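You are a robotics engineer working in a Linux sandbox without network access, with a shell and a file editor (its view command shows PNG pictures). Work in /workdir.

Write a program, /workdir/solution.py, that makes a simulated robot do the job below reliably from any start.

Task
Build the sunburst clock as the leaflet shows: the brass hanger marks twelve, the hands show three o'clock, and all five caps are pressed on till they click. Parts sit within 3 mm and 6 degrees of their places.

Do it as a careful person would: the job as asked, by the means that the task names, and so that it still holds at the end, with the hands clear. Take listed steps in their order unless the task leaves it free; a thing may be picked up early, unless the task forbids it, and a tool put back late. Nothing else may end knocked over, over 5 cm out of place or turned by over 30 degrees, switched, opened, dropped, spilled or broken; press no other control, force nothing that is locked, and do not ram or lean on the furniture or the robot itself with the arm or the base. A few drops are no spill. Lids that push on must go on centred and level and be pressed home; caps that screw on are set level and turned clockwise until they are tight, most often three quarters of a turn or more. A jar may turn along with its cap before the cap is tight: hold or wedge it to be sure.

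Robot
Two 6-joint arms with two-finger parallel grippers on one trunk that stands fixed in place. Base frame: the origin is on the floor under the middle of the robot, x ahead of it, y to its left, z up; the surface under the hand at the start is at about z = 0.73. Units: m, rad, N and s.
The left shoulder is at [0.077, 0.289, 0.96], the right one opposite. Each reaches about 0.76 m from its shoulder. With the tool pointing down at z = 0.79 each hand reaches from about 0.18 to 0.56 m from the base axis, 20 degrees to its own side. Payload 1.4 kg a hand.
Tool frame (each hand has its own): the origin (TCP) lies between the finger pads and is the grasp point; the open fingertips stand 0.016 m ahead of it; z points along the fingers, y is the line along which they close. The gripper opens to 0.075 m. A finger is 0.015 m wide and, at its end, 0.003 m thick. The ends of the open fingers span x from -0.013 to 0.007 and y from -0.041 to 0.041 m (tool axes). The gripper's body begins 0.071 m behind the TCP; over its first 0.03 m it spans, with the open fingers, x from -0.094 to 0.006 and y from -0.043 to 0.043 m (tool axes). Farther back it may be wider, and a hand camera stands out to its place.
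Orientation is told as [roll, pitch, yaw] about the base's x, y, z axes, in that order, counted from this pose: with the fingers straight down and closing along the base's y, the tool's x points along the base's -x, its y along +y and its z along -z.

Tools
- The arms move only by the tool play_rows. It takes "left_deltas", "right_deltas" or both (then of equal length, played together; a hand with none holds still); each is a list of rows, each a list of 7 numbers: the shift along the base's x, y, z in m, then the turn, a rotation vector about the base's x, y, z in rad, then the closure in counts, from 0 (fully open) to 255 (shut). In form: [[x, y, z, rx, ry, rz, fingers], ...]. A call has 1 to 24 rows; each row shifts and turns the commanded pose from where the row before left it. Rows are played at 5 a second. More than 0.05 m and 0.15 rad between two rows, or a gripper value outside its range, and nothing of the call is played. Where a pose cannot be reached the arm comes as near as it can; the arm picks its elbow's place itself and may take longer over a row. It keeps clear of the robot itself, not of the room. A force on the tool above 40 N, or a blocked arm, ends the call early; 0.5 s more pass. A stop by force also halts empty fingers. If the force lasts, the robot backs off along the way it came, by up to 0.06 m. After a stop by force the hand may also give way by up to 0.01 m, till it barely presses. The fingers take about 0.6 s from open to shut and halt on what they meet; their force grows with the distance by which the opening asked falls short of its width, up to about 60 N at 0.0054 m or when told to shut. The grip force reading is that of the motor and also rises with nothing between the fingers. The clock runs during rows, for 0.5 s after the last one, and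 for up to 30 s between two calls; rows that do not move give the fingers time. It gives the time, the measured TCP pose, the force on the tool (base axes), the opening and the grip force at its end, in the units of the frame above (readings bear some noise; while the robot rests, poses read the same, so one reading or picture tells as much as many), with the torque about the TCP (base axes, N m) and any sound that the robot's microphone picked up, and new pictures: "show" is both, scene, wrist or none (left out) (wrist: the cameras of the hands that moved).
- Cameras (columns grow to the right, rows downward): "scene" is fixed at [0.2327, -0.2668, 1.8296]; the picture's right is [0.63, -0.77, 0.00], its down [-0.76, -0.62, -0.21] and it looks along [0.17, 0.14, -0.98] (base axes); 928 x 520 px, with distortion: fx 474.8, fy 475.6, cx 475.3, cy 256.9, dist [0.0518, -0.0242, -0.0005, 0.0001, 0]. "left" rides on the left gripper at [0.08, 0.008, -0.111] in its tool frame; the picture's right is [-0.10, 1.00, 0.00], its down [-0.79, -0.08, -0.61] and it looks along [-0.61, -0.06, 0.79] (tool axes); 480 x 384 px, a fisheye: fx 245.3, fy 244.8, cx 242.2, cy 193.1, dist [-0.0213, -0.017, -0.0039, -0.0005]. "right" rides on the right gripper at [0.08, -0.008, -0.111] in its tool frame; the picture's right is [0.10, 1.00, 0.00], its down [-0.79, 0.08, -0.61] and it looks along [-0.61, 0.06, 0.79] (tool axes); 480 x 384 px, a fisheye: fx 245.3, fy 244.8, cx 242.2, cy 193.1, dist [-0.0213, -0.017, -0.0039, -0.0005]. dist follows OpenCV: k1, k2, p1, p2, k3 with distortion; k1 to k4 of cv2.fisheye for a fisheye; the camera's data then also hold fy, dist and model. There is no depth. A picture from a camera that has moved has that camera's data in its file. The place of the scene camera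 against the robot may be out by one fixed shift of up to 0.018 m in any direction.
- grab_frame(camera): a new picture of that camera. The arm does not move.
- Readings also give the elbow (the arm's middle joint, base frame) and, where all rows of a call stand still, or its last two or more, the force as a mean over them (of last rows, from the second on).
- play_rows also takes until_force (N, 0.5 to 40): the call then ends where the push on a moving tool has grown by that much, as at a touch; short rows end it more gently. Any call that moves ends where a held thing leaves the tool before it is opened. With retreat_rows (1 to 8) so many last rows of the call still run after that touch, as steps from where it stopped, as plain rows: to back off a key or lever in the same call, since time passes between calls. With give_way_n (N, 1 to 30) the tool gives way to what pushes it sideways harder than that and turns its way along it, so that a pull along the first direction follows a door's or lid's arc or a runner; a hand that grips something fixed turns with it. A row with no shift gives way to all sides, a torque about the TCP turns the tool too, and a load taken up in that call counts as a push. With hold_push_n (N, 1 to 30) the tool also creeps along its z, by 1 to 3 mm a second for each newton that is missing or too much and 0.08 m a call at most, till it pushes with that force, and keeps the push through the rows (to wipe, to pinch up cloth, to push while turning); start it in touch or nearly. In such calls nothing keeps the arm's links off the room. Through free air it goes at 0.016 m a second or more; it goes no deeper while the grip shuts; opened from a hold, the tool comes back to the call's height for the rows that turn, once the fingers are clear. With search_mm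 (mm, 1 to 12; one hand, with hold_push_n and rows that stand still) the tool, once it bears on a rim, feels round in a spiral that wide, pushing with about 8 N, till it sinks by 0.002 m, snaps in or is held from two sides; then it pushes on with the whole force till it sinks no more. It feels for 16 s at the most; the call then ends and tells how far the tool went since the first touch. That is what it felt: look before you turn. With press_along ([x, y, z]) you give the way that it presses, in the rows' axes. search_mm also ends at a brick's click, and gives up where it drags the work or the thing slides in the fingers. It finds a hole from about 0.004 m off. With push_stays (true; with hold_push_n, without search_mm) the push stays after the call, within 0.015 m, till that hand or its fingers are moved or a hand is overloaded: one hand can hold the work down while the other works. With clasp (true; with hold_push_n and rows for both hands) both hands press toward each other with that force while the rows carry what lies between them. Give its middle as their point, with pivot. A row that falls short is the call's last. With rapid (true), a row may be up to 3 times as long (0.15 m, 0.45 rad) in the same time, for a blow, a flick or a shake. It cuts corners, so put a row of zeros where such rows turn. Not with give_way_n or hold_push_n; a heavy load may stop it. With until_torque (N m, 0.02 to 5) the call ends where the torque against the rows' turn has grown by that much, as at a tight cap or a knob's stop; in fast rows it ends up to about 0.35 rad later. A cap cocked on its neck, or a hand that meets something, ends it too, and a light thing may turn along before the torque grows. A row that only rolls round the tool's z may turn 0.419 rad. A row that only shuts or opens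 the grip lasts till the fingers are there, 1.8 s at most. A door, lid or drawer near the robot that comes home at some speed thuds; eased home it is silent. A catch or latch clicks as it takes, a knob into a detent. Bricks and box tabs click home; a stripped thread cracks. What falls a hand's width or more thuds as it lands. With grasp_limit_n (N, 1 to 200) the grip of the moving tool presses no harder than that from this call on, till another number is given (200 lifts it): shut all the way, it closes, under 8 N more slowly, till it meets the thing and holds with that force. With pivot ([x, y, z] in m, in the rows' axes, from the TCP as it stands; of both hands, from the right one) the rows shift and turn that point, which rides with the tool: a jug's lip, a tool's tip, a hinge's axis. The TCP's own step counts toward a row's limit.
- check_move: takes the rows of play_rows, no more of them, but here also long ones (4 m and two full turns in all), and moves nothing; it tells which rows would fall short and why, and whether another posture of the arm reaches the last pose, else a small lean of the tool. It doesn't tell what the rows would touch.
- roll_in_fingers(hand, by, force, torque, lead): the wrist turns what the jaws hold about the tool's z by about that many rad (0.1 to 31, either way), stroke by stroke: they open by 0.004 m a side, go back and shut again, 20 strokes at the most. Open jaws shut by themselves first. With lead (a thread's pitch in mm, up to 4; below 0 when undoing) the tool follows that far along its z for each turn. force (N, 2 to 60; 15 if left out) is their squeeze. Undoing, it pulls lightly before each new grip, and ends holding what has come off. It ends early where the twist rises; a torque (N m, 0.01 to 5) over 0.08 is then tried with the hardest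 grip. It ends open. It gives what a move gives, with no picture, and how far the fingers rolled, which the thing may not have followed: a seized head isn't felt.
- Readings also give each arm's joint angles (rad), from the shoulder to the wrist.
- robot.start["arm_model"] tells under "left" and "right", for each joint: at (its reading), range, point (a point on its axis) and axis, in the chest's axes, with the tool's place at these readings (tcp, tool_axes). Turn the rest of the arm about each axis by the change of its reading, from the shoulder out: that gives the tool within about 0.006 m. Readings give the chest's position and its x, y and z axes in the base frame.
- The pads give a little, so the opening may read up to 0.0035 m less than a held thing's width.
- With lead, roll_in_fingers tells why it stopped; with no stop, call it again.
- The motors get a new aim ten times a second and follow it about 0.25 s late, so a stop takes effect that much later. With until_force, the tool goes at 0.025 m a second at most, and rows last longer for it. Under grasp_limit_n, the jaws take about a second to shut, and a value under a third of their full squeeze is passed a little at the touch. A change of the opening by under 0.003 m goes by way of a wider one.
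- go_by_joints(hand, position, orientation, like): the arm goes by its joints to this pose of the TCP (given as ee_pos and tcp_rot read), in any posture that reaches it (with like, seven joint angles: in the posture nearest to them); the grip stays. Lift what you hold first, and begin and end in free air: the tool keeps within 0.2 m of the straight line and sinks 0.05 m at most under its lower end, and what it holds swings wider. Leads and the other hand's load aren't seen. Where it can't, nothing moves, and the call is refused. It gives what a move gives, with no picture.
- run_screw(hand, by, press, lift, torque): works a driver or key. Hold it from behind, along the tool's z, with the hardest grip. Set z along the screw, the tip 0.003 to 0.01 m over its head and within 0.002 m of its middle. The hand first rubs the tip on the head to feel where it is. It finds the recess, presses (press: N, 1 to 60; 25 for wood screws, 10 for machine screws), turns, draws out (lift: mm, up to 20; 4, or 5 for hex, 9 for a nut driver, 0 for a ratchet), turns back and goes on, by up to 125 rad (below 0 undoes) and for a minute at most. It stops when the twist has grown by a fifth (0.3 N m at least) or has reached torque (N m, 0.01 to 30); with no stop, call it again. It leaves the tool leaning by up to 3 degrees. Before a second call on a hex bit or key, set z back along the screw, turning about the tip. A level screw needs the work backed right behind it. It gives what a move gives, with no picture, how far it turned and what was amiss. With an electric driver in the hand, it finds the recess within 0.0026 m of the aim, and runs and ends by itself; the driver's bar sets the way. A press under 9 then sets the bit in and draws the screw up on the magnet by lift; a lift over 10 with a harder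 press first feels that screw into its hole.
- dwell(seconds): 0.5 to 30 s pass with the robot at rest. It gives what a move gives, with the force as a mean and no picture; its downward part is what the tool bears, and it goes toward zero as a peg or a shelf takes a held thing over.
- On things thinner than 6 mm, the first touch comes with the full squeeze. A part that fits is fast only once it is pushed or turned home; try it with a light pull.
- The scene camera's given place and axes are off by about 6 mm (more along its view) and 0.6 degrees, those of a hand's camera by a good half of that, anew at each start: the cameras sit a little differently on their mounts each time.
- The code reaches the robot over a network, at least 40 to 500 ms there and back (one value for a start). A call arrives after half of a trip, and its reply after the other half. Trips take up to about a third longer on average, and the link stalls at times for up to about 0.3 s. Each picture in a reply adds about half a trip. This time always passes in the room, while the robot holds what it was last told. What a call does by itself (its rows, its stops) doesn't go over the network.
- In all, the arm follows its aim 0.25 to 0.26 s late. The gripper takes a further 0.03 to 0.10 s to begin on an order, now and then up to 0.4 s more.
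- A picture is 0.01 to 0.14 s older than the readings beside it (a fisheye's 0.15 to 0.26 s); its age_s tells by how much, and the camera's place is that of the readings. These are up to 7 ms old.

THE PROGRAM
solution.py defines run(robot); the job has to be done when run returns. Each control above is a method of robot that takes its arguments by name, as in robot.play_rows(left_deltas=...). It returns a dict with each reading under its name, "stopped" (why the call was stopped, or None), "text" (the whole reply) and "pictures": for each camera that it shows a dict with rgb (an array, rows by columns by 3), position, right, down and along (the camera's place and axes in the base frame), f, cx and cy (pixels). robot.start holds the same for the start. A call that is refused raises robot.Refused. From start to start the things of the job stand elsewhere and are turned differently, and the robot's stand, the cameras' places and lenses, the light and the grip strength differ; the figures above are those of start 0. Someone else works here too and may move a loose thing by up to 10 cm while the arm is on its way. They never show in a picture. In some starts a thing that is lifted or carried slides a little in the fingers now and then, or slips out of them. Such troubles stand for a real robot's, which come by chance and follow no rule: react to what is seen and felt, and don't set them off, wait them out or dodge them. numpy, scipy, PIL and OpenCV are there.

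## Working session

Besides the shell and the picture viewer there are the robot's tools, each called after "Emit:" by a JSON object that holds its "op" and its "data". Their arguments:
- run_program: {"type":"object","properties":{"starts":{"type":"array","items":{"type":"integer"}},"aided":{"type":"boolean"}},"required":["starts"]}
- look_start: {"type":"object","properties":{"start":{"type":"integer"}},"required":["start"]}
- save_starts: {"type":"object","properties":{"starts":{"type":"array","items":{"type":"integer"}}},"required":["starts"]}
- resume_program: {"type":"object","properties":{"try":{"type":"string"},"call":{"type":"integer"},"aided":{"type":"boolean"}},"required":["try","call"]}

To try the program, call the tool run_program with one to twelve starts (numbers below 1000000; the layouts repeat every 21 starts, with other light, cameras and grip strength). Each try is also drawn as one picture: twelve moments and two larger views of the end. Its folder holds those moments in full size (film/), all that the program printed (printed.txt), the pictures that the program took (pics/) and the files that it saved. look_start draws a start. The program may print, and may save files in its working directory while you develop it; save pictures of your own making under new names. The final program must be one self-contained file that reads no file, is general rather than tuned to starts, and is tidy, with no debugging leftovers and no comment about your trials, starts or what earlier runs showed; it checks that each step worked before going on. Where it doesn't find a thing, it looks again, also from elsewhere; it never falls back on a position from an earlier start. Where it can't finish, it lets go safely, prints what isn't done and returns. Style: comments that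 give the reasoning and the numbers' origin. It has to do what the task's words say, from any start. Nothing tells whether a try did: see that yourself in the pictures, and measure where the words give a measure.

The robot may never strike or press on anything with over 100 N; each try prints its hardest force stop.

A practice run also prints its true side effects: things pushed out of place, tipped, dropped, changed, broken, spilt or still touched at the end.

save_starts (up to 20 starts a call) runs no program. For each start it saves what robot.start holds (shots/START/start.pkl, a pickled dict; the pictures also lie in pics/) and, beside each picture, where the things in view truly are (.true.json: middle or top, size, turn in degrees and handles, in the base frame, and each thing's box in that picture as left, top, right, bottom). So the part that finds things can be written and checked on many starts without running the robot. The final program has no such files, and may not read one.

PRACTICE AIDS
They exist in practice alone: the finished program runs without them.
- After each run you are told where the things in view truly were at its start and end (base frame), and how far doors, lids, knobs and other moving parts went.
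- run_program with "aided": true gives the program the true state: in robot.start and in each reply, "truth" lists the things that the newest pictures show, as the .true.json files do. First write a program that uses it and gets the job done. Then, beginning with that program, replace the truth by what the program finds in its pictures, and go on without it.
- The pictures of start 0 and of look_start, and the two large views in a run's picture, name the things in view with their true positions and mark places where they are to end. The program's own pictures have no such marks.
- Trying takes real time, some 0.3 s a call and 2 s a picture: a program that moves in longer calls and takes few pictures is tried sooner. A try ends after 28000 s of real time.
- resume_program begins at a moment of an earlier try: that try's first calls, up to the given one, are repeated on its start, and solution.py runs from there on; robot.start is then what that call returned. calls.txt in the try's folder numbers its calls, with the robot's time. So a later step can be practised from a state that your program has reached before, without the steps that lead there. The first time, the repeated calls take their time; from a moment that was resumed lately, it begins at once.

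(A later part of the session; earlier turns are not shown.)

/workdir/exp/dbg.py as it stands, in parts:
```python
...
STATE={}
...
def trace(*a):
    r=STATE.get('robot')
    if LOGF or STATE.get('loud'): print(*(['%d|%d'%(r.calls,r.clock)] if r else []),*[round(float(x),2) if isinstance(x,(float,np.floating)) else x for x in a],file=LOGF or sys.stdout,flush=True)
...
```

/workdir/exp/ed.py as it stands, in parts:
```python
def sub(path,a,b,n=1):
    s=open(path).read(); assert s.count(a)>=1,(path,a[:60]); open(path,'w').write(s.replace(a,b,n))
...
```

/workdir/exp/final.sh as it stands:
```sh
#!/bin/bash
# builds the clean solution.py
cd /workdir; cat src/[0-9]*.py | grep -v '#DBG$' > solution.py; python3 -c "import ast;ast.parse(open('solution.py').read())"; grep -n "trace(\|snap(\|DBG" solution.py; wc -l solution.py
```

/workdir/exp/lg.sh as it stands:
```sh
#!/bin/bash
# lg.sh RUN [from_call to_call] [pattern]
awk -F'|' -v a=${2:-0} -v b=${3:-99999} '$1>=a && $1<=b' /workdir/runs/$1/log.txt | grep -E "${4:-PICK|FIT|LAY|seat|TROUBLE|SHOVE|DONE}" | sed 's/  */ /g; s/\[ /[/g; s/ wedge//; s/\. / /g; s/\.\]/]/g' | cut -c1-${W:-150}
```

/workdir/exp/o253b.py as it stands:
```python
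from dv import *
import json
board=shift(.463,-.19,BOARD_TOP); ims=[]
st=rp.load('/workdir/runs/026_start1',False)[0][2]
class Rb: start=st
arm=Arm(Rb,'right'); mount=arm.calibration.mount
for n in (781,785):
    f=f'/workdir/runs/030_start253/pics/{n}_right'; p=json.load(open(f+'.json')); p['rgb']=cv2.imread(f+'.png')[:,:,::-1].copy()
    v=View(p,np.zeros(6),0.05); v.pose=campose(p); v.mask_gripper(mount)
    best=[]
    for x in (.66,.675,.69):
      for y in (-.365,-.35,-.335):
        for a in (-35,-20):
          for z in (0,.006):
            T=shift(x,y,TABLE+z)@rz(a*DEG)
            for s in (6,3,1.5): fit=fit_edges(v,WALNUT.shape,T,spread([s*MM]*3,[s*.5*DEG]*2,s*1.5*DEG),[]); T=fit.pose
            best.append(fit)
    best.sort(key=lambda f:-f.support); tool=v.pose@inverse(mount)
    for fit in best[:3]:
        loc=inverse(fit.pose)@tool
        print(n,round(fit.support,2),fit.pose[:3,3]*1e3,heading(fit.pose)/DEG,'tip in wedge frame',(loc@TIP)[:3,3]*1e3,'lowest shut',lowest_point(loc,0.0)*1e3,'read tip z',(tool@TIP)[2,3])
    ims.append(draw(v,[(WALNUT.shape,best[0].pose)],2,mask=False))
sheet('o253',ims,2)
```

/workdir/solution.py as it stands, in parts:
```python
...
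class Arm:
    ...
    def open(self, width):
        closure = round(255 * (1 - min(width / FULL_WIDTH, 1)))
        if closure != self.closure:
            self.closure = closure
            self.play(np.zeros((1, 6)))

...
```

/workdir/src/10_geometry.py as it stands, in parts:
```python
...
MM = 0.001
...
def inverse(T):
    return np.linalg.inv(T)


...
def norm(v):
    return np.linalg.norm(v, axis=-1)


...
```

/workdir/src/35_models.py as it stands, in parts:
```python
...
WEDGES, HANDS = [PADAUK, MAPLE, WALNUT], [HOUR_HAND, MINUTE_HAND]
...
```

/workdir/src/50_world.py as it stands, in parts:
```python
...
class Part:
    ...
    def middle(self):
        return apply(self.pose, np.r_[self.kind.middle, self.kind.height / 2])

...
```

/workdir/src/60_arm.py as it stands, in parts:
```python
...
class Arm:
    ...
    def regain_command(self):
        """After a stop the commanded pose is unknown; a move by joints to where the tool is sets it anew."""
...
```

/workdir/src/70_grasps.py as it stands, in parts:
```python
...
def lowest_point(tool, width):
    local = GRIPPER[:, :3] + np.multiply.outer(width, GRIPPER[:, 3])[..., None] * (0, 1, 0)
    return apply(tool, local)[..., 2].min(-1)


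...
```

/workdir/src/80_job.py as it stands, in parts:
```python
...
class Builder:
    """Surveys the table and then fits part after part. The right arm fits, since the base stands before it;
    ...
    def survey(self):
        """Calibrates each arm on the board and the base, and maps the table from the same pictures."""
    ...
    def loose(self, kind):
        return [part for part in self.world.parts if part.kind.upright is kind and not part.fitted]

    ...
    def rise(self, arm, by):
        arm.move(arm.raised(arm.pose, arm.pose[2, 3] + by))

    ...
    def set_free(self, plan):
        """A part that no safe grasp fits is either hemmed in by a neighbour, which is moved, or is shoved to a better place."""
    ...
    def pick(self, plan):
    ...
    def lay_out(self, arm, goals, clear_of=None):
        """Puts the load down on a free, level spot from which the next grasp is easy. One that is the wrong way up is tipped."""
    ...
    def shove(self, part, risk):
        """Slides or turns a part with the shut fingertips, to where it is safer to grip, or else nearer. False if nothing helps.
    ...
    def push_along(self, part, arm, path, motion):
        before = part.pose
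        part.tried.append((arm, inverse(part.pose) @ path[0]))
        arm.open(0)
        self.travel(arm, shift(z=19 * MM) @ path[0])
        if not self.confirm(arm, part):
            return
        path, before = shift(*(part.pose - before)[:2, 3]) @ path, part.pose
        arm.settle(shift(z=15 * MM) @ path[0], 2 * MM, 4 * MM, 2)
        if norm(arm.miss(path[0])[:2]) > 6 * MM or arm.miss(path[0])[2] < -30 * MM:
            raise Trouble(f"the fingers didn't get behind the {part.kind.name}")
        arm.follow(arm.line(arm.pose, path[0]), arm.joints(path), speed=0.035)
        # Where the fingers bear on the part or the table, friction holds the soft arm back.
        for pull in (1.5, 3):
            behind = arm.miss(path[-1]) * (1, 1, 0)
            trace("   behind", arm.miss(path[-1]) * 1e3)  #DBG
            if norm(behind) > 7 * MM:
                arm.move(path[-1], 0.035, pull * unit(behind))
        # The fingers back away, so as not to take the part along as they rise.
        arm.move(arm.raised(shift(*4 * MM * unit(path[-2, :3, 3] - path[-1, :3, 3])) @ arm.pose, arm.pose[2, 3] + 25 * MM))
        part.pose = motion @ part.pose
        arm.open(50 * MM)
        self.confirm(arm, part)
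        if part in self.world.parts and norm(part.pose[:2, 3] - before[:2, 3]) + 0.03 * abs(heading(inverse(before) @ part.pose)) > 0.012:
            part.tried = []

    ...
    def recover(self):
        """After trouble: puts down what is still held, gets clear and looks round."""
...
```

View /workdir/view/o253.png

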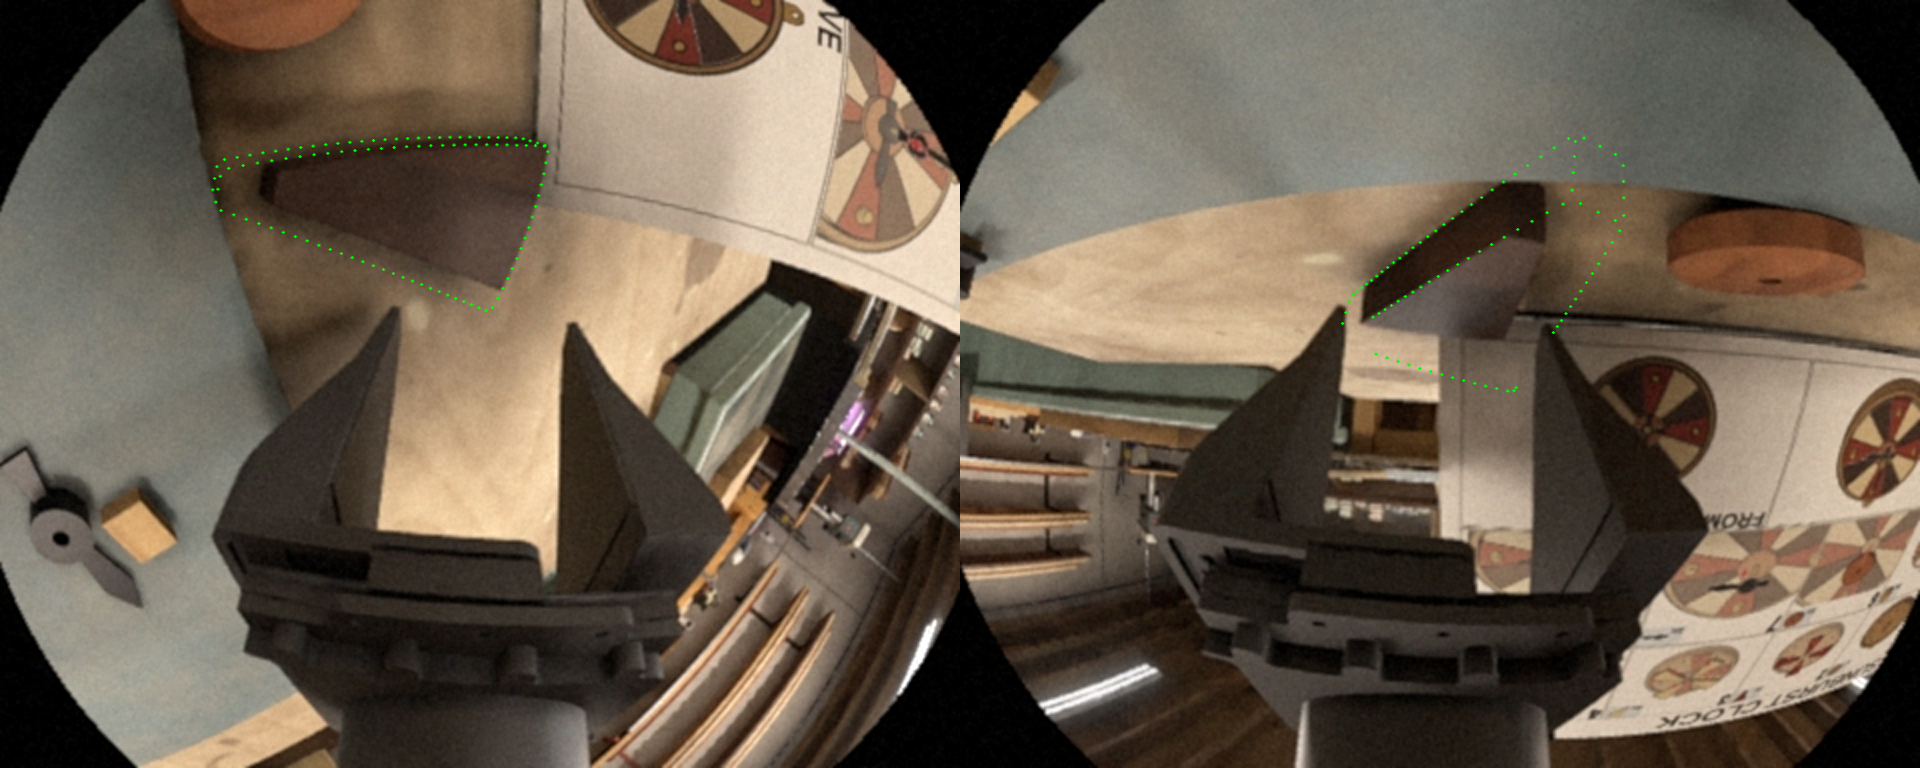

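```bash
cd /workdir/exp; sed -i 's/for z in (0,.006):/for z in (-.012,-.02,-.028):/; s/for x in (.66,.675,.69):/for x in (.675,.685,.695,.705):/; s/for y in (-.365,-.35,-.335):/for y in (-.365,-.355,-.345):/; s/for a in (-35,-20):/for a in (-24,):/' o253b.py; OMP_NUM_THREADS=1 python3 o253b.py
```

```text
781 0.61 [ 697.79 -353.87  707.77] -22.690372723790947 tip in wedge frame [  5.04 -36.07  24.52] lowest shut 22.9484226988914 read tip z 0.7331092599144412
781 0.61 [ 697.65 -353.81  707.95] -22.764271730072927 tip in wedge frame [  5.12 -36.11  24.3 ] lowest shut 22.712044462590278 read tip z 0.7331092599144412
781 0.61 [ 697.79 -353.87  707.76] -22.68318720504813 tip in wedge frame [  5.04 -36.07  24.53] lowest shut 22.958969265155357 read tip z 0.7331092599144412
785 0.7 [ 703.5  -362.03  710.48] -22.767173240062846 tip in wedge frame [-0.92  1.09 18.54] lowest shut 14.302001142479089 read tip z 0.7288936077619694
785 0.49 [ 691.85 -356.07  714.68] -23.7863780536012 tip in wedge frame [12.78  0.78 15.16] lowest shut 11.050754050484963 read tip z 0.7288936077619694
785 0.48 [ 698.86 -363.87  718.11] -24.802217847900547 tip in wedge frame [ 3.82  5.98 10.93] lowest shut 6.9858653735551215 read tip z 0.7288936077619694
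```

View /workdir/view/o253.png

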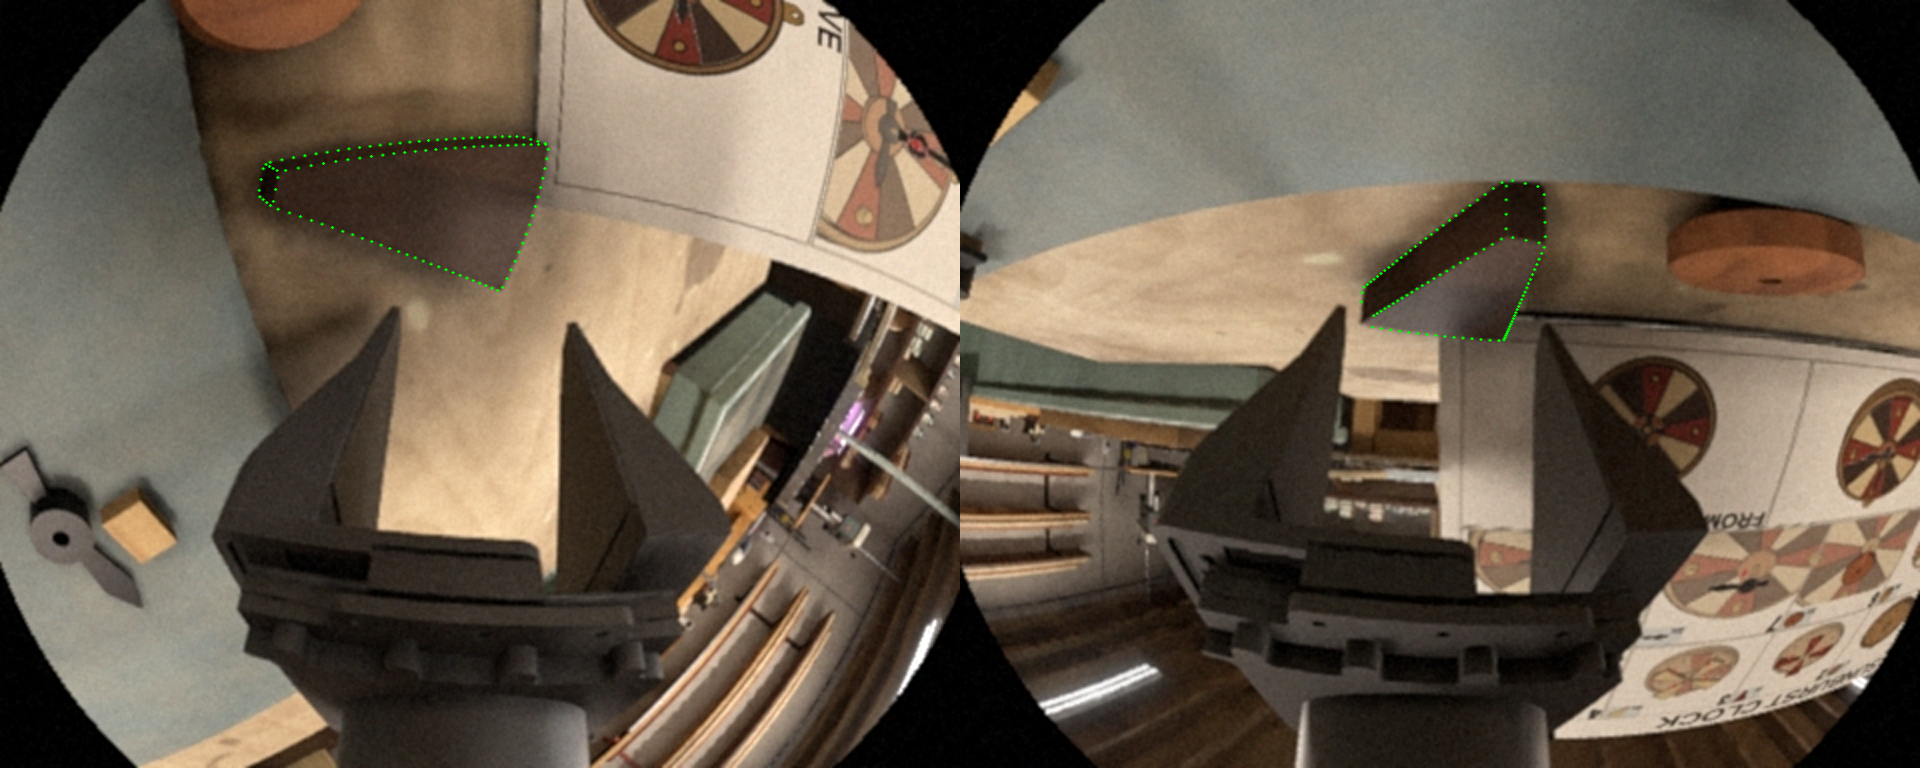

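```bash
cd /workdir && python3 - <<'E'
import glob,re,os,numpy as np
for f in sorted(glob.glob('runs/02[4-9]_*/log.txt')):
    ev=[]
    for l in open(f):
        m=re.match(r'(\d+)\|(\d+) (PICK|SHOVE) (.*?) ?\[ *([-\d.]+) +([-\d.]+) +([-\d.]+) *\]',l)
        if m: ev.append((int(m[1]),m[3],m[4],np.array([float(m[5]),float(m[6])]),l))
    for a,b,c in zip(ev,ev[1:],ev[2:]):
        if a[1]=='PICK' and b[1]=='SHOVE' and b[0]-a[0]<6 and a[2]==b[2]:
            print(f.split('/')[1],a[0],a[2],b[3],'next',c[1],c[0]-b[0],'calls later, moved',np.round(c[3]-b[3]))
for d in sorted(glob.glob('runs/030_*'))+sorted(glob.glob('runs/031_*')):
    fs=glob.glob(d+'/pics/*.png'); t=[os.path.getmtime(x) for x in fs]
    print(d,open(d+'/calls.txt').readlines()[-1].split()[:2],round(max(t)-min(t)),round(os.path.getmtime(d+'/film.png')-os.path.getmtime(d+'/solution.py')))
E
```

```text
024_start210 128 padauk wedge [682.7  85.1] next SHOVE 9 calls later, moved [-6. 48.]
024_start211 660 walnut wedge [ 675.3 -402.5] next PICK 9 calls later, moved [-13.  -1.]
024_start211 911 walnut wedge [ 323.4 -305.8] next PICK 10 calls later, moved [-11.  -4.]
024_start214 835 rosette [ 652.2 -164.2] next PICK 9 calls later, moved [  3. -21.]
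024_start218 934 rosette [ 668.7 -585. ] next PICK 10 calls later, moved [-17.   1.]
024_start218 1230 lying cap [ 343.2 -205.1] next PICK 8 calls later, moved [-4. -3.]
024_start218 1263 lying cap [ 326.8 -192.1] next PICK 12 calls later, moved [  6. -12.]
027_start235 590 walnut wedge [657.9 -57.9] next SHOVE 3 calls later, moved [24. 47.]
027_start235 640 walnut wedge [664.1 -40.7] next SHOVE 4 calls later, moved [9. 2.]
027_start235 814 walnut wedge [691.6  57.2] next SHOVE 11 calls later, moved [-20.  73.]
029_start12 102 padauk wedge [ 661.8 -530.5] next SHOVE 4 calls later, moved [ 28. -54.]
029_start25 107 padauk wedge [ 675.7 -474.6] next PICK 9 calls later, moved [-12.  11.]
029_start6 102 padauk wedge [ 666.2 -520.5] next PICK 10 calls later, moved [-12.  24.]
runs/030_start246 ['870', '1678.7'] 0 -1798120927
runs/030_start247 ['991', '1876.6'] 0 -1798120927
runs/030_start248 ['905', '1514.2'] 0 -1798120973
runs/030_start249 ['909', '1463.7'] 0 -1798121027
runs/030_start250 ['909', '1605.2'] 0 -1798121022
runs/030_start251 ['1388', '2558.0'] 0 -1798121027
runs/030_start252 ['919', '1763.3'] 0 -1798120927
runs/030_start253 ['1127', '2191.1'] 0 -1798120972
runs/030_start254 ['915', '1550.5'] 0 -1798121025
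runs/030_start255 ['1118', '2183.0'] 0 -1798120972
runs/030_start256 ['997', '1781.1'] 0 -1798120969
runs/030_start257 ['996', '2059.4'] 0 -1798120926
runs/031_start1 ['80', '162.1'] 0 -1798126902
runs/031_start10 ['89', '184.1'] 0 -1798126902
runs/031_start12 ['89', '210.3'] 0 -1798126901
runs/031_start4 ['75', '168.0'] 0 -1798126902
```

```bash
cd /workdir && PYTHONPATH=exp python3 - <<'E'
from ed import *
sub(J,'''        part.tried.append((arm, inverse(part.pose) @ path[0]))
        arm.open(0)
''','''        part.tried.append((arm, inverse(part.pose) @ path[0]))
        # The fingers may still hang astride a wedge, 8 mm above it less the arm's sag; shutting there would shoot it away.
        if lowest_point(arm.pose, arm.width) < part.middle[2] + part.kind.height / 2 + 12 * MM:
            with suppress(Trouble):
                self.rise(arm, 20 * MM)
            arm.regain_command()
            trace("LIFTED", (lowest_point(arm.pose, arm.width) - part.middle[2] - part.kind.height / 2) / MM)  #DBG
        arm.open(0)
''')
E
grep -n "def middle" -A3 src/50_world.py
cat > exp/far2.py <<'E'

# ---- development only, and only in aided runs: breaks off a pick of the hardest wedge, shoves it, and fetches it
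def truth_near(part):
    t=min((t for t in STATE['robot'].truth if 'wedge' in t['name']),key=lambda t:norm(np.array(t['centre'])-part.middle))
    return np.array(t['centre'])*1e3,t['yaw']
_build,_confirm=Builder.build,Builder.confirm
def confirm(self,arm,part):
    ok=_confirm(self,arm,part)
    if STATE['robot'].truth: trace('TRUE',*truth_near(part),'fingers',arm.width*1e3,'over',(lowest_point(arm.pose,arm.width)-part.middle[2]-part.kind.height/2)/MM,ok)
    return ok and not STATE.pop('decline',False)
def build(self):
    if not STATE['robot'].truth: return _build(self)
    self.survey()
    wedges=[p for p in self.world.parts if p.kind in WEDGES]
    risks=[min(self.plan(p,[]).risk,50)+0.1*WEDGES.index(p.kind) for p in wedges]
    k=int(np.argmax(risks)); kind,place,declined=wedges[k].kind,wedges[k].middle,False
    while STATE['robot'].clock<330:
        part=min(self.loose(kind),key=lambda p:norm(p.middle-place)); place=part.middle
        try:
            plan=self.plan(part,[]); trace('RISK',plan.risk)
            if plan.risk>6 and self.set_free(plan): continue
            if np.isinf(plan.cost): trace('STUCK'); break
            if not declined:
                declined=STATE['decline']=True; self.pick(plan)
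                if part in self.world.parts: part.tried=[]; self.shove(part,15)
            elif self.pick(plan): self.lay_out(plan.arm,[]); trace('FETCHED'); break
        except Trouble as t:
            trace('TROUBLE',t); self.recover()
Builder.build,Builder.confirm=build,confirm
E
exp/build.sh exp/dbg.py exp/far2.py exp/rec.py
```

```text
158:    def middle(self):
159-        return apply(self.pose, np.r_[self.kind.middle, self.kind.height / 2])
160-
161-    def overlap(self, other):
```

Emit:
{"op": "run_program", "data": {"starts": [253,235,12,256,252,10], "aided": true}}

```text
start 253: the program ran to its end; ended at 277 s after 135 calls; force stops 0; side effects: none; picture: runs/032_start253/film.png
truly, at the start (base frame, m): padauk clock wedge middle [0.3, -0.105, 0.74], turned 85.0 degrees; maple clock wedge middle [0.32, -0.53, 0.745], turned -171.0 degrees; walnut clock wedge middle [0.363, 0.021, 0.746], turned -88.0 degrees; padauk clock wedge middle [0.696, -0.496, 0.737], turned 27.0 degrees; maple clock wedge middle [0.528, 0.242, 0.742], turned 66.0 degrees; walnut clock wedge middle [0.377, -0.368, 0.746], turned 0.0 degrees; padauk clock wedge middle [0.415, 0.244, 0.742], turned -71.0 degrees; maple clock wedge middle [0.503, -0.599, 0.744], turned 35.0 degrees; walnut clock wedge middle [0.508, 0.036, 0.746], turned -57.0 degrees; padauk clock wedge middle [0.377, -0.452, 0.746], turned 180.0 degrees; maple clock wedge middle [0.692, 0.127, 0.737], turned -34.0 degrees; walnut clock wedge middle [0.661, -0.362, 0.737], turned -86.0 degrees; clock rosette middle [0.647, -0.279, 0.74], turned 2.0 degrees; short hour hand middle [0.565, -0.418, 0.75], turned -90.0 degrees; long minute hand middle [0.597, -0.518, 0.75], turned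 -90.0 degrees; brass clock cap middle [0.612, 0.201, 0.745], turned -155.0 degrees
truly, at the end (base frame, m): padauk clock wedge middle [0.3, -0.105, 0.74], turned 85.0 degrees; maple clock wedge middle [0.32, -0.53, 0.745], turned -171.0 degrees; walnut clock wedge middle [0.363, 0.021, 0.746], turned -88.0 degrees; padauk clock wedge middle [0.696, -0.496, 0.737], turned 27.0 degrees; maple clock wedge middle [0.528, 0.242, 0.742], turned 66.0 degrees; walnut clock wedge middle [0.377, -0.368, 0.746], turned 0.0 degrees; padauk clock wedge middle [0.415, 0.244, 0.742], turned -71.0 degrees; maple clock wedge middle [0.503, -0.599, 0.744], turned 35.0 degrees; walnut clock wedge middle [0.508, 0.036, 0.746], turned -57.0 degrees; padauk clock wedge middle [0.377, -0.452, 0.746], turned 180.0 degrees; maple clock wedge middle [0.692, 0.127, 0.737], turned -34.0 degrees; walnut clock wedge middle [0.49, -0.364, 0.746], turned 0.0 degrees; clock rosette middle [0.647, -0.279, 0.74], turned 2.0 degrees; short hour hand middle [0.566, -0.411, 0.75], turned -23.0 degrees; long minute hand middle [0.597, -0.518, 0.75], turned -90.0 degrees; brass clock cap middle [0.612, 0.201, 0.745], turned -155.0 degrees
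cpu 49

start 235: the program ran to its end; ended at 246 s after 106 calls; force stops 0; side effects: none; picture: runs/032_start235/film.png
truly, at the start (base frame, m): padauk clock wedge middle [0.648, 0.117, 0.742], turned 146.0 degrees; maple clock wedge middle [0.409, -0.458, 0.746], turned -125.0 degrees; walnut clock wedge middle [0.667, -0.033, 0.737], turned 89.0 degrees; padauk clock wedge middle [0.676, -0.478, 0.737], turned -49.0 degrees; maple clock wedge middle [0.464, -0.014, 0.746], turned -14.0 degrees; walnut clock wedge middle [0.273, -0.527, 0.737], turned 59.0 degrees; padauk clock wedge middle [0.317, 0.068, 0.746], turned 17.0 degrees; maple clock wedge middle [0.268, -0.358, 0.737], turned -79.0 degrees; walnut clock wedge middle [0.297, 0.208, 0.74], turned -64.0 degrees; padauk clock wedge middle [0.415, -0.627, 0.742], turned 69.0 degrees; maple clock wedge middle [0.483, 0.072, 0.746], turned 0.0 degrees; walnut clock wedge middle [0.483, -0.368, 0.746], turned -180.0 degrees; clock rosette middle [0.65, -0.144, 0.735], turned -172.0 degrees; short hour hand middle [0.565, -0.418, 0.75], turned -90.0 degrees; long minute hand middle [0.597, -0.518, 0.75], turned -90.0 degrees; brass clock cap middle [0.379, 0.223, 0.736], turned 131.0 degrees
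truly, at the end (base frame, m): padauk clock wedge middle [0.648, 0.117, 0.742], turned 146.0 degrees; maple clock wedge middle [0.409, -0.458, 0.746], turned -125.0 degrees; walnut clock wedge middle [0.39, -0.011, 0.746], turned 120.0 degrees; padauk clock wedge middle [0.676, -0.478, 0.737], turned -49.0 degrees; maple clock wedge middle [0.464, -0.014, 0.746], turned -15.0 degrees; walnut clock wedge middle [0.273, -0.527, 0.737], turned 59.0 degrees; padauk clock wedge middle [0.317, 0.068, 0.746], turned 17.0 degrees; maple clock wedge middle [0.268, -0.358, 0.737], turned -79.0 degrees; walnut clock wedge middle [0.297, 0.208, 0.74], turned -64.0 degrees; padauk clock wedge middle [0.415, -0.627, 0.742], turned 69.0 degrees; maple clock wedge middle [0.483, 0.072, 0.746], turned 0.0 degrees; walnut clock wedge middle [0.483, -0.368, 0.746], turned 180.0 degrees; clock rosette middle [0.65, -0.144, 0.735], turned -172.0 degrees; short hour hand middle [0.565, -0.418, 0.75], turned -90.0 degrees; long minute hand middle [0.597, -0.518, 0.75], turned -90.0 degrees; brass clock cap middle [0.379, 0.223, 0.736], turned 131.0 degrees
cpu 34

start 12: the program ran to its end; ended at 244 s after 105 calls; force stops 0; side effects: none; picture: runs/032_start12/film.png
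truly, at the start (base frame, m): padauk clock wedge middle [0.48, 0.248, 0.737], turned -12.0 degrees; maple clock wedge middle [0.36, -0.621, 0.746], turned -39.0 degrees; walnut clock wedge middle [0.455, -0.061, 0.746], turned 151.0 degrees; padauk clock wedge middle [0.655, -0.572, 0.737], turned -94.0 degrees; maple clock wedge middle [0.678, 0.047, 0.737], turned -85.0 degrees; walnut clock wedge middle [0.377, -0.418, 0.746], turned 0.0 degrees; padauk clock wedge middle [0.285, -0.034, 0.737], turned 74.0 degrees; maple clock wedge middle [0.478, -0.66, 0.743], turned -117.0 degrees; walnut clock wedge middle [0.335, 0.142, 0.746], turned -114.0 degrees; padauk clock wedge middle [0.377, -0.502, 0.746], turned 180.0 degrees; maple clock wedge middle [0.485, 0.076, 0.746], turned -3.0 degrees; walnut clock wedge middle [0.646, -0.456, 0.74], turned 95.0 degrees; clock rosette middle [0.67, -0.084, 0.735], turned 95.0 degrees; short hour hand middle [0.565, -0.468, 0.75], turned -90.0 degrees; long minute hand middle [0.597, -0.568, 0.75], turned -90.0 degrees; brass clock cap middle [0.62, -0.021, 0.745], turned -16.0 degrees
truly, at the end (base frame, m): padauk clock wedge middle [0.48, 0.248, 0.737], turned -12.0 degrees; maple clock wedge middle [0.36, -0.621, 0.746], turned -39.0 degrees; walnut clock wedge middle [0.455, -0.061, 0.746], turned 151.0 degrees; padauk clock wedge middle [0.545, -0.396, 0.746], turned 29.0 degrees; maple clock wedge middle [0.678, 0.047, 0.737], turned -85.0 degrees; walnut clock wedge middle [0.377, -0.418, 0.746], turned 0.0 degrees; padauk clock wedge middle [0.285, -0.034, 0.737], turned 74.0 degrees; maple clock wedge middle [0.478, -0.66, 0.743], turned -117.0 degrees; walnut clock wedge middle [0.335, 0.142, 0.746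], turned -114.0 degrees; padauk clock wedge middle [0.377, -0.502, 0.746], turned 180.0 degrees; maple clock wedge middle [0.485, 0.076, 0.746], turned -3.0 degrees; walnut clock wedge middle [0.646, -0.456, 0.74], turned 95.0 degrees; clock rosette middle [0.67, -0.084, 0.735], turned 95.0 degrees; short hour hand middle [0.565, -0.468, 0.75], turned -90.0 degrees; long minute hand middle [0.597, -0.568, 0.75], turned -90.0 degrees; brass clock cap middle [0.62, -0.021, 0.745], turned -16.0 degrees
cpu 36

start 256: the program ran to its end; ended at 320 s after 143 calls; force stops 0; side effects: none; picture: runs/032_start256/film.png
truly, at the start (base frame, m): padauk clock wedge middle [0.648, 0.117, 0.742], turned 146.0 degrees; maple clock wedge middle [0.409, -0.458, 0.746], turned -125.0 degrees; walnut clock wedge middle [0.667, -0.033, 0.737], turned 89.0 degrees; padauk clock wedge middle [0.676, -0.478, 0.737], turned -49.0 degrees; maple clock wedge middle [0.464, -0.014, 0.746], turned -15.0 degrees; walnut clock wedge middle [0.273, -0.527, 0.737], turned 59.0 degrees; padauk clock wedge middle [0.317, 0.068, 0.746], turned 17.0 degrees; maple clock wedge middle [0.267, -0.358, 0.737], turned -79.0 degrees; walnut clock wedge middle [0.297, 0.208, 0.74], turned -64.0 degrees; padauk clock wedge middle [0.415, -0.627, 0.742], turned 69.0 degrees; maple clock wedge middle [0.483, 0.072, 0.746], turned 0.0 degrees; walnut clock wedge middle [0.483, -0.368, 0.746], turned 180.0 degrees; clock rosette middle [0.65, -0.145, 0.735], turned -172.0 degrees; short hour hand middle [0.565, -0.418, 0.75], turned -90.0 degrees; long minute hand middle [0.597, -0.518, 0.75], turned -90.0 degrees; brass clock cap middle [0.379, 0.223, 0.736], turned 131.0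 degrees
truly, at the end (base frame, m): padauk clock wedge middle [0.648, 0.117, 0.742], turned 146.0 degrees; maple clock wedge middle [0.409, -0.458, 0.746], turned -125.0 degrees; walnut clock wedge middle [0.384, -0.008, 0.746], turned 120.0 degrees; padauk clock wedge middle [0.676, -0.478, 0.737], turned -49.0 degrees; maple clock wedge middle [0.464, -0.014, 0.746], turned -15.0 degrees; walnut clock wedge middle [0.273, -0.527, 0.737], turned 59.0 degrees; padauk clock wedge middle [0.317, 0.068, 0.746], turned 17.0 degrees; maple clock wedge middle [0.267, -0.358, 0.737], turned -79.0 degrees; padauk clock wedge middle [0.415, -0.627, 0.742], turned 69.0 degrees; maple clock wedge middle [0.483, 0.072, 0.746], turned 0.0 degrees; walnut clock wedge middle [0.483, -0.368, 0.746], turned 180.0 degrees; clock rosette middle [0.65, -0.145, 0.735], turned -172.0 degrees; short hour hand middle [0.565, -0.418, 0.75], turned -90.0 degrees; long minute hand middle [0.597, -0.518, 0.75], turned -90.0 degrees; brass clock cap middle [0.379, 0.223, 0.736], turned 131.0 degrees; brass clock cap middle [0.599, 0.199, 0.745], turned -154.0 degrees
cpu 69

start 252: the program ran to its end; ended at 291 s after 114 calls; force stops 0; side effects: none; picture: runs/032_start252/film.png
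truly, at the start (base frame, m): padauk clock wedge middle [0.675, 0.078, 0.737], turned 14.0 degrees; maple clock wedge middle [0.39, -0.619, 0.742], turned 107.0 degrees; walnut clock wedge middle [0.379, 0.06, 0.746], turned -52.0 degrees; padauk clock wedge middle [0.521, -0.587, 0.746], turned 26.0 degrees; maple clock wedge middle [0.478, 0.221, 0.744], turned 16.0 degrees; walnut clock wedge middle [0.377, -0.368, 0.746], turned 0.0 degrees; padauk clock wedge middle [0.278, -0.155, 0.737], turned 88.0 degrees; maple clock wedge middle [0.285, -0.524, 0.737], turned -78.0 degrees; walnut clock wedge middle [0.342, 0.242, 0.737], turned -166.0 degrees; padauk clock wedge middle [0.377, -0.452, 0.746], turned 180.0 degrees; maple clock wedge middle [0.51, 0.061, 0.746], turned 177.0 degrees; walnut clock wedge middle [0.483, -0.368, 0.746], turned 180.0 degrees; clock rosette middle [0.473, -0.478, 0.744], turned -33.0 degrees; short hour hand middle [0.565, -0.418, 0.75], turned -90.0 degrees; long minute hand middle [0.597, -0.518, 0.75], turned -90.0 degrees; brass clock cap middle [0.556, 0.142, 0.745], turned -172.0 degrees
truly, at the end (base frame, m): padauk clock wedge middle [0.655, 0.129, 0.737], turned 98.0 degrees; maple clock wedge middle [0.39, -0.619, 0.742], turned 107.0 degrees; walnut clock wedge middle [0.379, 0.06, 0.746], turned -52.0 degrees; padauk clock wedge middle [0.521, -0.587, 0.746], turned 26.0 degrees; maple clock wedge middle [0.478, 0.221, 0.744], turned 15.0 degrees; walnut clock wedge middle [0.377, -0.368, 0.746], turned 0.0 degrees; padauk clock wedge middle [0.393, -0.029, 0.746], turned 29.0 degrees; maple clock wedge middle [0.285, -0.524, 0.737], turned -78.0 degrees; walnut clock wedge middle [0.342, 0.242, 0.737],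 turned -166.0 degrees; padauk clock wedge middle [0.377, -0.452, 0.746], turned 180.0 degrees; maple clock wedge middle [0.51, 0.061, 0.746], turned 177.0 degrees; walnut clock wedge middle [0.483, -0.368, 0.746], turned 180.0 degrees; clock rosette middle [0.473, -0.478, 0.744], turned -33.0 degrees; short hour hand middle [0.565, -0.418, 0.75], turned -90.0 degrees; long minute hand middle [0.597, -0.518, 0.75], turned -90.0 degrees; brass clock cap middle [0.556, 0.142, 0.745], turned -172.0 degrees
cpu 66

start 10: the program ran to its end; ended at 269 s after 117 calls; force stops 0; side effects: none; picture: runs/032_start10/film.png
truly, at the start (base frame, m): padauk clock wedge middle [0.679, 0.027, 0.737], turned -58.0 degrees; maple clock wedge middle [0.379, -0.747, 0.737], turned -18.0 degrees; walnut clock wedge middle [0.328, -0.105, 0.746], turned 103.0 degrees; padauk clock wedge middle [0.483, -0.552, 0.746], turned 0.0 degrees; maple clock wedge middle [0.483, 0.056, 0.746], turned 180.0 degrees; walnut clock wedge middle [0.281, -0.37, 0.737], turned 84.0 degrees; padauk clock wedge middle [0.316, -0.017, 0.744], turned 178.0 degrees; maple clock wedge middle [0.349, -0.646, 0.746], turned -160.0 degrees; walnut clock wedge middle [0.408, 0.19, 0.737], turned 167.0 degrees; padauk clock wedge middle [0.377, -0.552, 0.746], turned 180.0 degrees; maple clock wedge middle [0.51, -0.054, 0.746], turned 164.0 degrees; walnut clock wedge middle [0.483, -0.468, 0.746], turned 180.0 degrees; clock rosette middle [0.594, -0.139, 0.744], turned -4.0 degrees; short hour hand middle [0.565, -0.518, 0.75], turned -90.0 degrees; long minute hand middle [0.597, -0.618, 0.75], turned -90.0 degrees; brass clock cap middle [0.659, -0.094, 0.736], turned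 159.0 degrees
truly, at the end (base frame, m): padauk clock wedge middle [0.419, -0.075, 0.746], turned -91.0 degrees; maple clock wedge middle [0.379, -0.747, 0.737], turned -18.0 degrees; walnut clock wedge middle [0.328, -0.105, 0.746], turned 103.0 degrees; padauk clock wedge middle [0.483, -0.552, 0.746], turned 0.0 degrees; walnut clock wedge middle [0.281, -0.37, 0.737], turned 84.0 degrees; padauk clock wedge middle [0.316, -0.017, 0.744], turned 178.0 degrees; maple clock wedge middle [0.349, -0.646, 0.746], turned -160.0 degrees; padauk clock wedge middle [0.377, -0.552, 0.746], turned 180.0 degrees; maple clock wedge middle [0.51, -0.054, 0.746], turned 164.0 degrees; walnut clock wedge middle [0.483, -0.468, 0.746], turned 180.0 degrees; clock rosette middle [0.594, -0.139, 0.744], turned -4.0 degrees; short hour hand middle [0.565, -0.518, 0.75], turned -90.0 degrees; long minute hand middle [0.597, -0.618, 0.75], turned -90.0 degrees; brass clock cap middle [0.659, -0.094, 0.736], turned 159.0 degrees; brass clock cap middle [0.338, 0.067, 0.745], turned -124.0 degrees; brass clock cap middle [0.649, -0.371, 0.736], turned 11.0 degrees
cpu 41
```

```bash
cd /workdir && exp/final.sh; for s in 253 235 12 256 252 10; do echo "== $s"; W=105 exp/lg.sh 032_start$s 0 999 "PICK|SHOVE|LIFTED|TRUE|TROUB|FETCHED|STUCK"; done
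```

```text
2180 solution.py
== 253
46|75 SHOVE walnut [664.5 -366.2 735.7] right risk inf cost 5.74 [15 -13.2 0 ] [-10.4 -4.5 38.8]
52|102 TRUE [661 -362 737] -86.0 fingers 0.0 over 1.69 True
57|110 TRUE [674 -367 737] -84.0 fingers 50.2 over -1.61 True
57|110 SHOVE walnut [676.6 -371.4 736.6] right risk inf cost 4.68 [-9.2 -3.9 34 ] [9.1 9.5 12.6]
58|117 LIFTED 14.66
62|127 TRUE [674 -367 737] -84.0 fingers 0.0 over 10.36 True
67|135 TRUE [643 -372 737] -80.0 fingers 50.4 over 3.57 False
67|135 SHOVE walnut [654.3 -372.8 736.5] right risk 9.63 cost 5.91 [30.6 24.2 37.9] [-8.1 -12.6 0 ]
68|141 LIFTED 18.21
71|145 TRUE [643 -372 737] -80.0 fingers 0.0 over 6.62 True
79|160 TRUE [678 -359 737] -70.0 fingers 50.2 over 8.42 False
79|160 SHOVE walnut [677 -363.5 737.2] right risk 8.82 cost 4.81 [6.3 13.6 0 ] [-7.9 -6 34 ]
80|167 LIFTED 26.64
83|170 TRUE [678 -359 737] -70.0 fingers 0.0 over 7.66 True
88|178 TRUE [682 -356 737] -61.0 fingers 50.2 over -2.21 True
88|178 SHOVE walnut [687.8 -358.2 737.2] right risk 9.55 cost 2.69 [-7.6 -8.4 38.8]
89|184 LIFTED 15.86
92|188 TRUE [682 -356 737] -61.0 fingers 0.0 over 6.93 True
99|203 TRUE [651 -375 737] -59.0 fingers 49.9 over 100.79 False
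99|203 SHOVE walnut [658.2 -377.4 735.7] right risk 6.81 cost 3.75 [21.3 21.9 29.5]
103|216 TRUE [651 -375 737] -59.0 fingers 0.0 over 3.57 True
107|222 TRUE [666 -364 737] -30.0 fingers 49.7 over -6.39 True
107|222 PICK walnut [674.2 -362.3 738 ] right cost 5.59 risk 1.59 lean 45.0 turn -10.0 z 1.5 w 45.4 59.4
111|230 TRUE [666 -364 737] -30.0 fingers 59.5 over -2.53 True
111|230 SHOVE walnut [673.5 -364 737.9] right risk 15 cost 2.55 [1.7 14.9 0 ]
112|235 LIFTED 15.58
115|242 TRUE [666 -364 737] -30.0 fingers 0.0 over 8.86 True
120|250 TRUE [671 -356 737] -19.0 fingers 50.4 over 0.35 False
120|250 PICK walnut [680.5 -352.3 737.9] right cost 5.73 risk 1.73 lean 45.0 turn -10.0 z 1.5 w 45.4 59.4
123|256 TRUE [671 -356 737] -19.0 fingers 59.5 over 1.69 True
135|277 FETCHED
== 235
46|86 SHOVE walnut [664 -19.4 736.3] right risk inf cost 6.14 [10.7 3.7 38.8] [-25 31.2 0 ]
52|118 TRUE [667 -33 737] 89.0 fingers 0.0 over 6.01 True
57|128 TRUE [687 -24 737] 120.0 fingers 50.2 over -9.04 True
57|128 SHOVE walnut [678.6 -9.6 737.3] right risk inf cost 2.97 [-12.7 21.5 0 ]
58|136 LIFTED 6.86
62|148 TRUE [687 -24 737] 120.0 fingers 0.0 over 6.06 True
67|157 TRUE [678 -5 737] 120.0 fingers 50.3 over -10.93 True
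67|157 PICK walnut [668.7 11.1 738.3] left cost 6.89 risk 2.19 lean 45.0 turn -10.0 z 1.5 w 48.62 62.62
74|173 TRUE [678 -5 737] 120.0 fingers 63.1 over 2.05 True
74|173 SHOVE walnut [669.2 10.9 736.7] right risk 15 cost 1.82 [-12 8.9 0 ]
81|195 TRUE [678 -5 737] 120.0 fingers 0.0 over 10.01 True
86|204 TRUE [673 1 737] 119.0 fingers 50.3 over 1.03 True
86|204 PICK walnut [663.4 17.3 737.9] left cost 7.19 risk 2.49 lean 45.0 turn -20.0 z 1.5 w 49.7 63.7
93|220 TRUE [673 1 737] 119.0 fingers 63.1 over 6.07 True
106|246 FETCHED
== 12
46|90 SHOVE padauk [664.6 -568.7 735.6] right risk inf cost 5.27 [17.2 36.1 0 ] [-9.6 -2.4 34 ]
51|118 TRUE [655 -572 737] -94.0 fingers 0.0 over 4.13 True
56|128 TRUE [673 -542 737] -93.0 fingers 50.4 over -1.6 True
56|128 SHOVE padauk [681 -538.8 735.8] right risk inf cost 3.8 [-9.6 -2.5 34 ] [-3.1 19.8 0 ]
57|137 LIFTED 17.85
61|147 TRUE [673 -542 737] -93.0 fingers 0.0 over 7.72 True
66|157 TRUE [646 -541 737] -83.0 fingers 49.9 over 5.43 False
66|157 SHOVE padauk [655.1 -536.9 736.4] right risk inf cost 5.85 [34.7 17.7 37.9] [-10.4 -10.8 0 ]
67|163 LIFTED 22.2
70|167 TRUE [646 -541 737] -83.0 fingers 0.0 over 12.33 True
75|177 TRUE [669 -538 737] -49.0 fingers 49.7 over 7.5 True
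75|177 PICK padauk [682.6 -532.2 735.9] right cost 9.77 risk 5.77 lean 40.0 turn 0.0 z 1.5 w 34.0 48.0
78|183 TRUE [669 -538 737] -49.0 fingers 47.6 over 5.32 True
78|183 SHOVE padauk [684.5 -534.4 735.8] right risk 15 cost 1.86 [-16.6 18.7 0 ]
79|191 LIFTED 23.34
83|200 TRUE [671 -544 737] -42.0 fingers 0.0 over 6.09 True
88|210 TRUE [659 -530 737] -42.0 fingers 50.1 over 5.86 True
88|210 PICK padauk [673.8 -523.7 736.6] right cost 5.4 risk 1.4 lean 40.0 turn -10.0 z 1.5 w 45.4 59.4
92|219 TRUE [659 -530 737] -42.0 fingers 59.0 over 1.26 True
105|243 FETCHED
== 256
46|75 SHOVE walnut [664.7 -19.1 736.3] right risk inf cost 6.56 [11.8 4.7 43.7] [-24.1 25.4 0 ]
52|108 TRUE [667 -33 737] 89.0 fingers 0.0 over 6.42 True
56|115 TRUE [690 -22 737] 127.0 fingers 50.3 over -8.71 True
56|115 SHOVE walnut [680.9 -9.2 737 ] right risk 9.68 cost 3.19 [-7.6 29 0 ]
57|128 LIFTED 6.93
61|138 TRUE [690 -22 737] 127.0 fingers 0.0 over 7.3 True
66|147 TRUE [691 -21 737] 128.0 fingers 50.0 over 2.89 False
66|147 SHOVE walnut [681.8 -7.7 737.9] right risk 9.55 cost 3.19 [-21.8 12.2 0 ]
67|160 LIFTED 18.75
70|163 TRUE [691 -21 737] 128.0 fingers 0.0 over 9.93 True
75|172 TRUE [676 -13 737] 126.0 fingers 50.0 over 0.76 True
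75|172 PICK walnut [665.7 0.9 738.3] left cost 9.61 risk 4.91 lean 45.0 turn -20.0 z 6.0 w 49.06 63.06
82|187 TRUE [675 -13 737] 126.0 fingers 62.9 over 1.74 True
82|187 SHOVE walnut [667.2 0.2 736.2] right risk 15 cost 1.86 [-6.9 29.2 0 ]
89|210 TRUE [675 -13 737] 126.0 fingers 0.0 over 5.89 True
95|221 TRUE [683 5 737] 141.0 fingers 50.3 over -10.32 False
95|221 PICK walnut [662.6 20.1 741.8] left cost 5.85 risk 1.15 lean 40.0 turn 0.0 z 1.5 w 43.0 57.0
102|236 TRUE [683 5 737] 141.0 fingers 57.0 over 8.09 True
102|236 PICK walnut [671.8 16.5 736.7] left cost 6.76 risk 2.76 lean 45.0 turn 10.0 z 1.5 w 48.62 62.62
105|240 TRUE [683 5 737] 141.0 fingers 62.9 over 2.76 True
105|240 PICK walnut [672.2 14.1 736.5] left cost 9.2 risk 5.2 lean 40.0 turn -10.0 z 1.5 w 48.62 62.62
107|243 TRUE [683 5 737] 141.0 fingers 62.9 over 7.92 True
107|243 PICK walnut [671.9 16.8 736.6] left cost 8.91 risk 4.91 lean 45.0 turn 10.0 z 1.5 w 48.62 62.62
109|246 TRUE [683 5 737] 141.0 fingers 62.9 over -4.98 True
109|246 SHOVE walnut [671.9 14.1 734.1] right risk 8.82 cost 2.84 [-14.5 26.3 0 ]
116|270 TRUE [683 5 737] 141.0 fingers 0.0 over 6.81 True
121|279 TRUE [683 18 737] 153.0 fingers 49.6 over -17.56 False
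121|279 PICK walnut [658 31.6 743.5] left cost 5.75 risk 1.05 lean 40.0 turn 0.0 z 1.5 w 43.0 57.0
128|294 TRUE [683 18 737] 153.0 fingers 57.0 over 9.65 False
128|294 PICK walnut [670.9 27.7 736.9] left cost 6.72 risk 2.72 lean 40.0 turn -10.0 z 1.5 w 48.62 62.62
131|298 TRUE [683 18 737] 153.0 fingers 62.9 over 2.03 True
143|319 FETCHED
== 252
46|85 SHOVE padauk [681.1 86.2 736.9] left risk 8.52 cost 7.02 [-45.3 43.6 63.2] [12.5 2.1 43.7]
49|114 TRUE [675 78 737] 14.0 fingers 0.0 over 3.68 True
54|125 TRUE [662 145 737] 34.0 fingers 49.8 over 3.17 False
54|125 SHOVE padauk [665.1 156.3 738.9] left risk 6.68 cost 7.62 [19 -6.7 72.8] [-31.6 -22.9 37.9]
55|134 LIFTED 21.74
59|145 TRUE [662 145 737] 34.0 fingers 0.0 over 5.83 True
64|156 TRUE [701 135 737] 101.0 fingers 50.4 over -6.27 True
64|156 SHOVE padauk [695 149.8 738.2] left risk inf cost 2.32 [-38.6 -27.2 46.3]
65|169 LIFTED 8.92
69|180 TRUE [701 135 737] 101.0 fingers 0.0 over 7.74 True
83|210 TRUE [655 129 737] 98.0 fingers 49.6 over 145.11 False
83|210 PICK padauk [276.7 -142.8 736.9] left cost 4.32 risk 0.32 lean 15.0 turn 0.0 z 1.5 w 43.0 57.0
86|218 TRUE [278 -155 737] 88.0 fingers 56.6 over 2.67 True
86|218 SHOVE padauk [276.9 -143.7 736 ] right risk 15 cost 0.05 [-36.1 -34.6 0 ]
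93|252 TRUE [278 -155 737] 88.0 fingers 0.0 over 3.43 True
98|262 TRUE [258 -176 737] 112.0 fingers 50.1 over 15.72 False
98|262 PICK padauk [253 -164 737.4] right cost 4.69 risk 0.69 lean 0.0 turn 10.0 z 1.5 w 45.66 59.66
101|267 TRUE [258 -176 737] 112.0 fingers 60.2 over 6.42 True
114|290 FETCHED
== 10
46|81 SHOVE padauk [685.6 25.2 736.6] right risk inf cost 4.99 [-13.7 73.7 0 ] [-4.2 -3.9 19.4]
52|114 TRUE [679 27 737] -58.0 fingers 0.0 over 5.14 True
57|125 TRUE [668 96 737] -66.0 fingers 49.9 over -8.07 True
57|125 SHOVE padauk [671.3 94.9 737.2] left risk 8.04 cost 3.78 [-4.7 -3.2 19.4]
64|148 TRUE [668 96 737] -66.0 fingers 0.0 over 3.1 True
71|161 TRUE [656 91 737] -61.0 fingers 49.9 over 8.04 False
71|161 SHOVE padauk [661 90.5 738.2] right risk 6.18 cost 2.83 [-12.6 21.6 0 ]
78|184 TRUE [656 91 737] -61.0 fingers 0.0 over 7.4 True
83|193 TRUE [646 108 737] -60.0 fingers 49.5 over -12.43 True
83|193 PICK padauk [650.6 107.7 737.1] left cost 8.19 risk 3.49 lean 45.0 turn -10.0 z 1.5 w 45.4 52.4
89|208 TRUE [646 108 737] -60.0 fingers 52.3 over -4.31 True
89|208 SHOVE padauk [649.2 108.5 739 ] right risk 15 cost 3.55 [10.6 7.9 12.6] [0.8 25 0 ]
94|225 TRUE [646 108 737] -60.0 fingers 0.0 over 12.43 True
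99|234 TRUE [652 112 737] -51.0 fingers 49.5 over -6.0 True
99|234 PICK padauk [658.3 112.3 737.3] left cost 7.9 risk 3.2 lean 45.0 turn -10.0 z 1.5 w 48.62 55.62
105|248 TRUE [652 112 737] -51.0 fingers 55.4 over -0.94 True
117|268 FETCHED
```

```bash
cd /workdir && exp/final.sh && diff /tmp/solution_030.py solution.py; awk 'length>140' solution.py | wc -l; cp solution.py /tmp/solution_final.py
```

```text
2180 solution.py
1925a1926,1930
>         # The fingers may still hang astride a wedge, 8 mm above it less the arm's sag; shutting there would shoot it away.
>         if lowest_point(arm.pose, arm.width) < part.middle[2] + part.kind.height / 2 + 12 * MM:
>             with suppress(Trouble):
>                 self.rise(arm, 20 * MM)
>             arm.regain_command()
0
```

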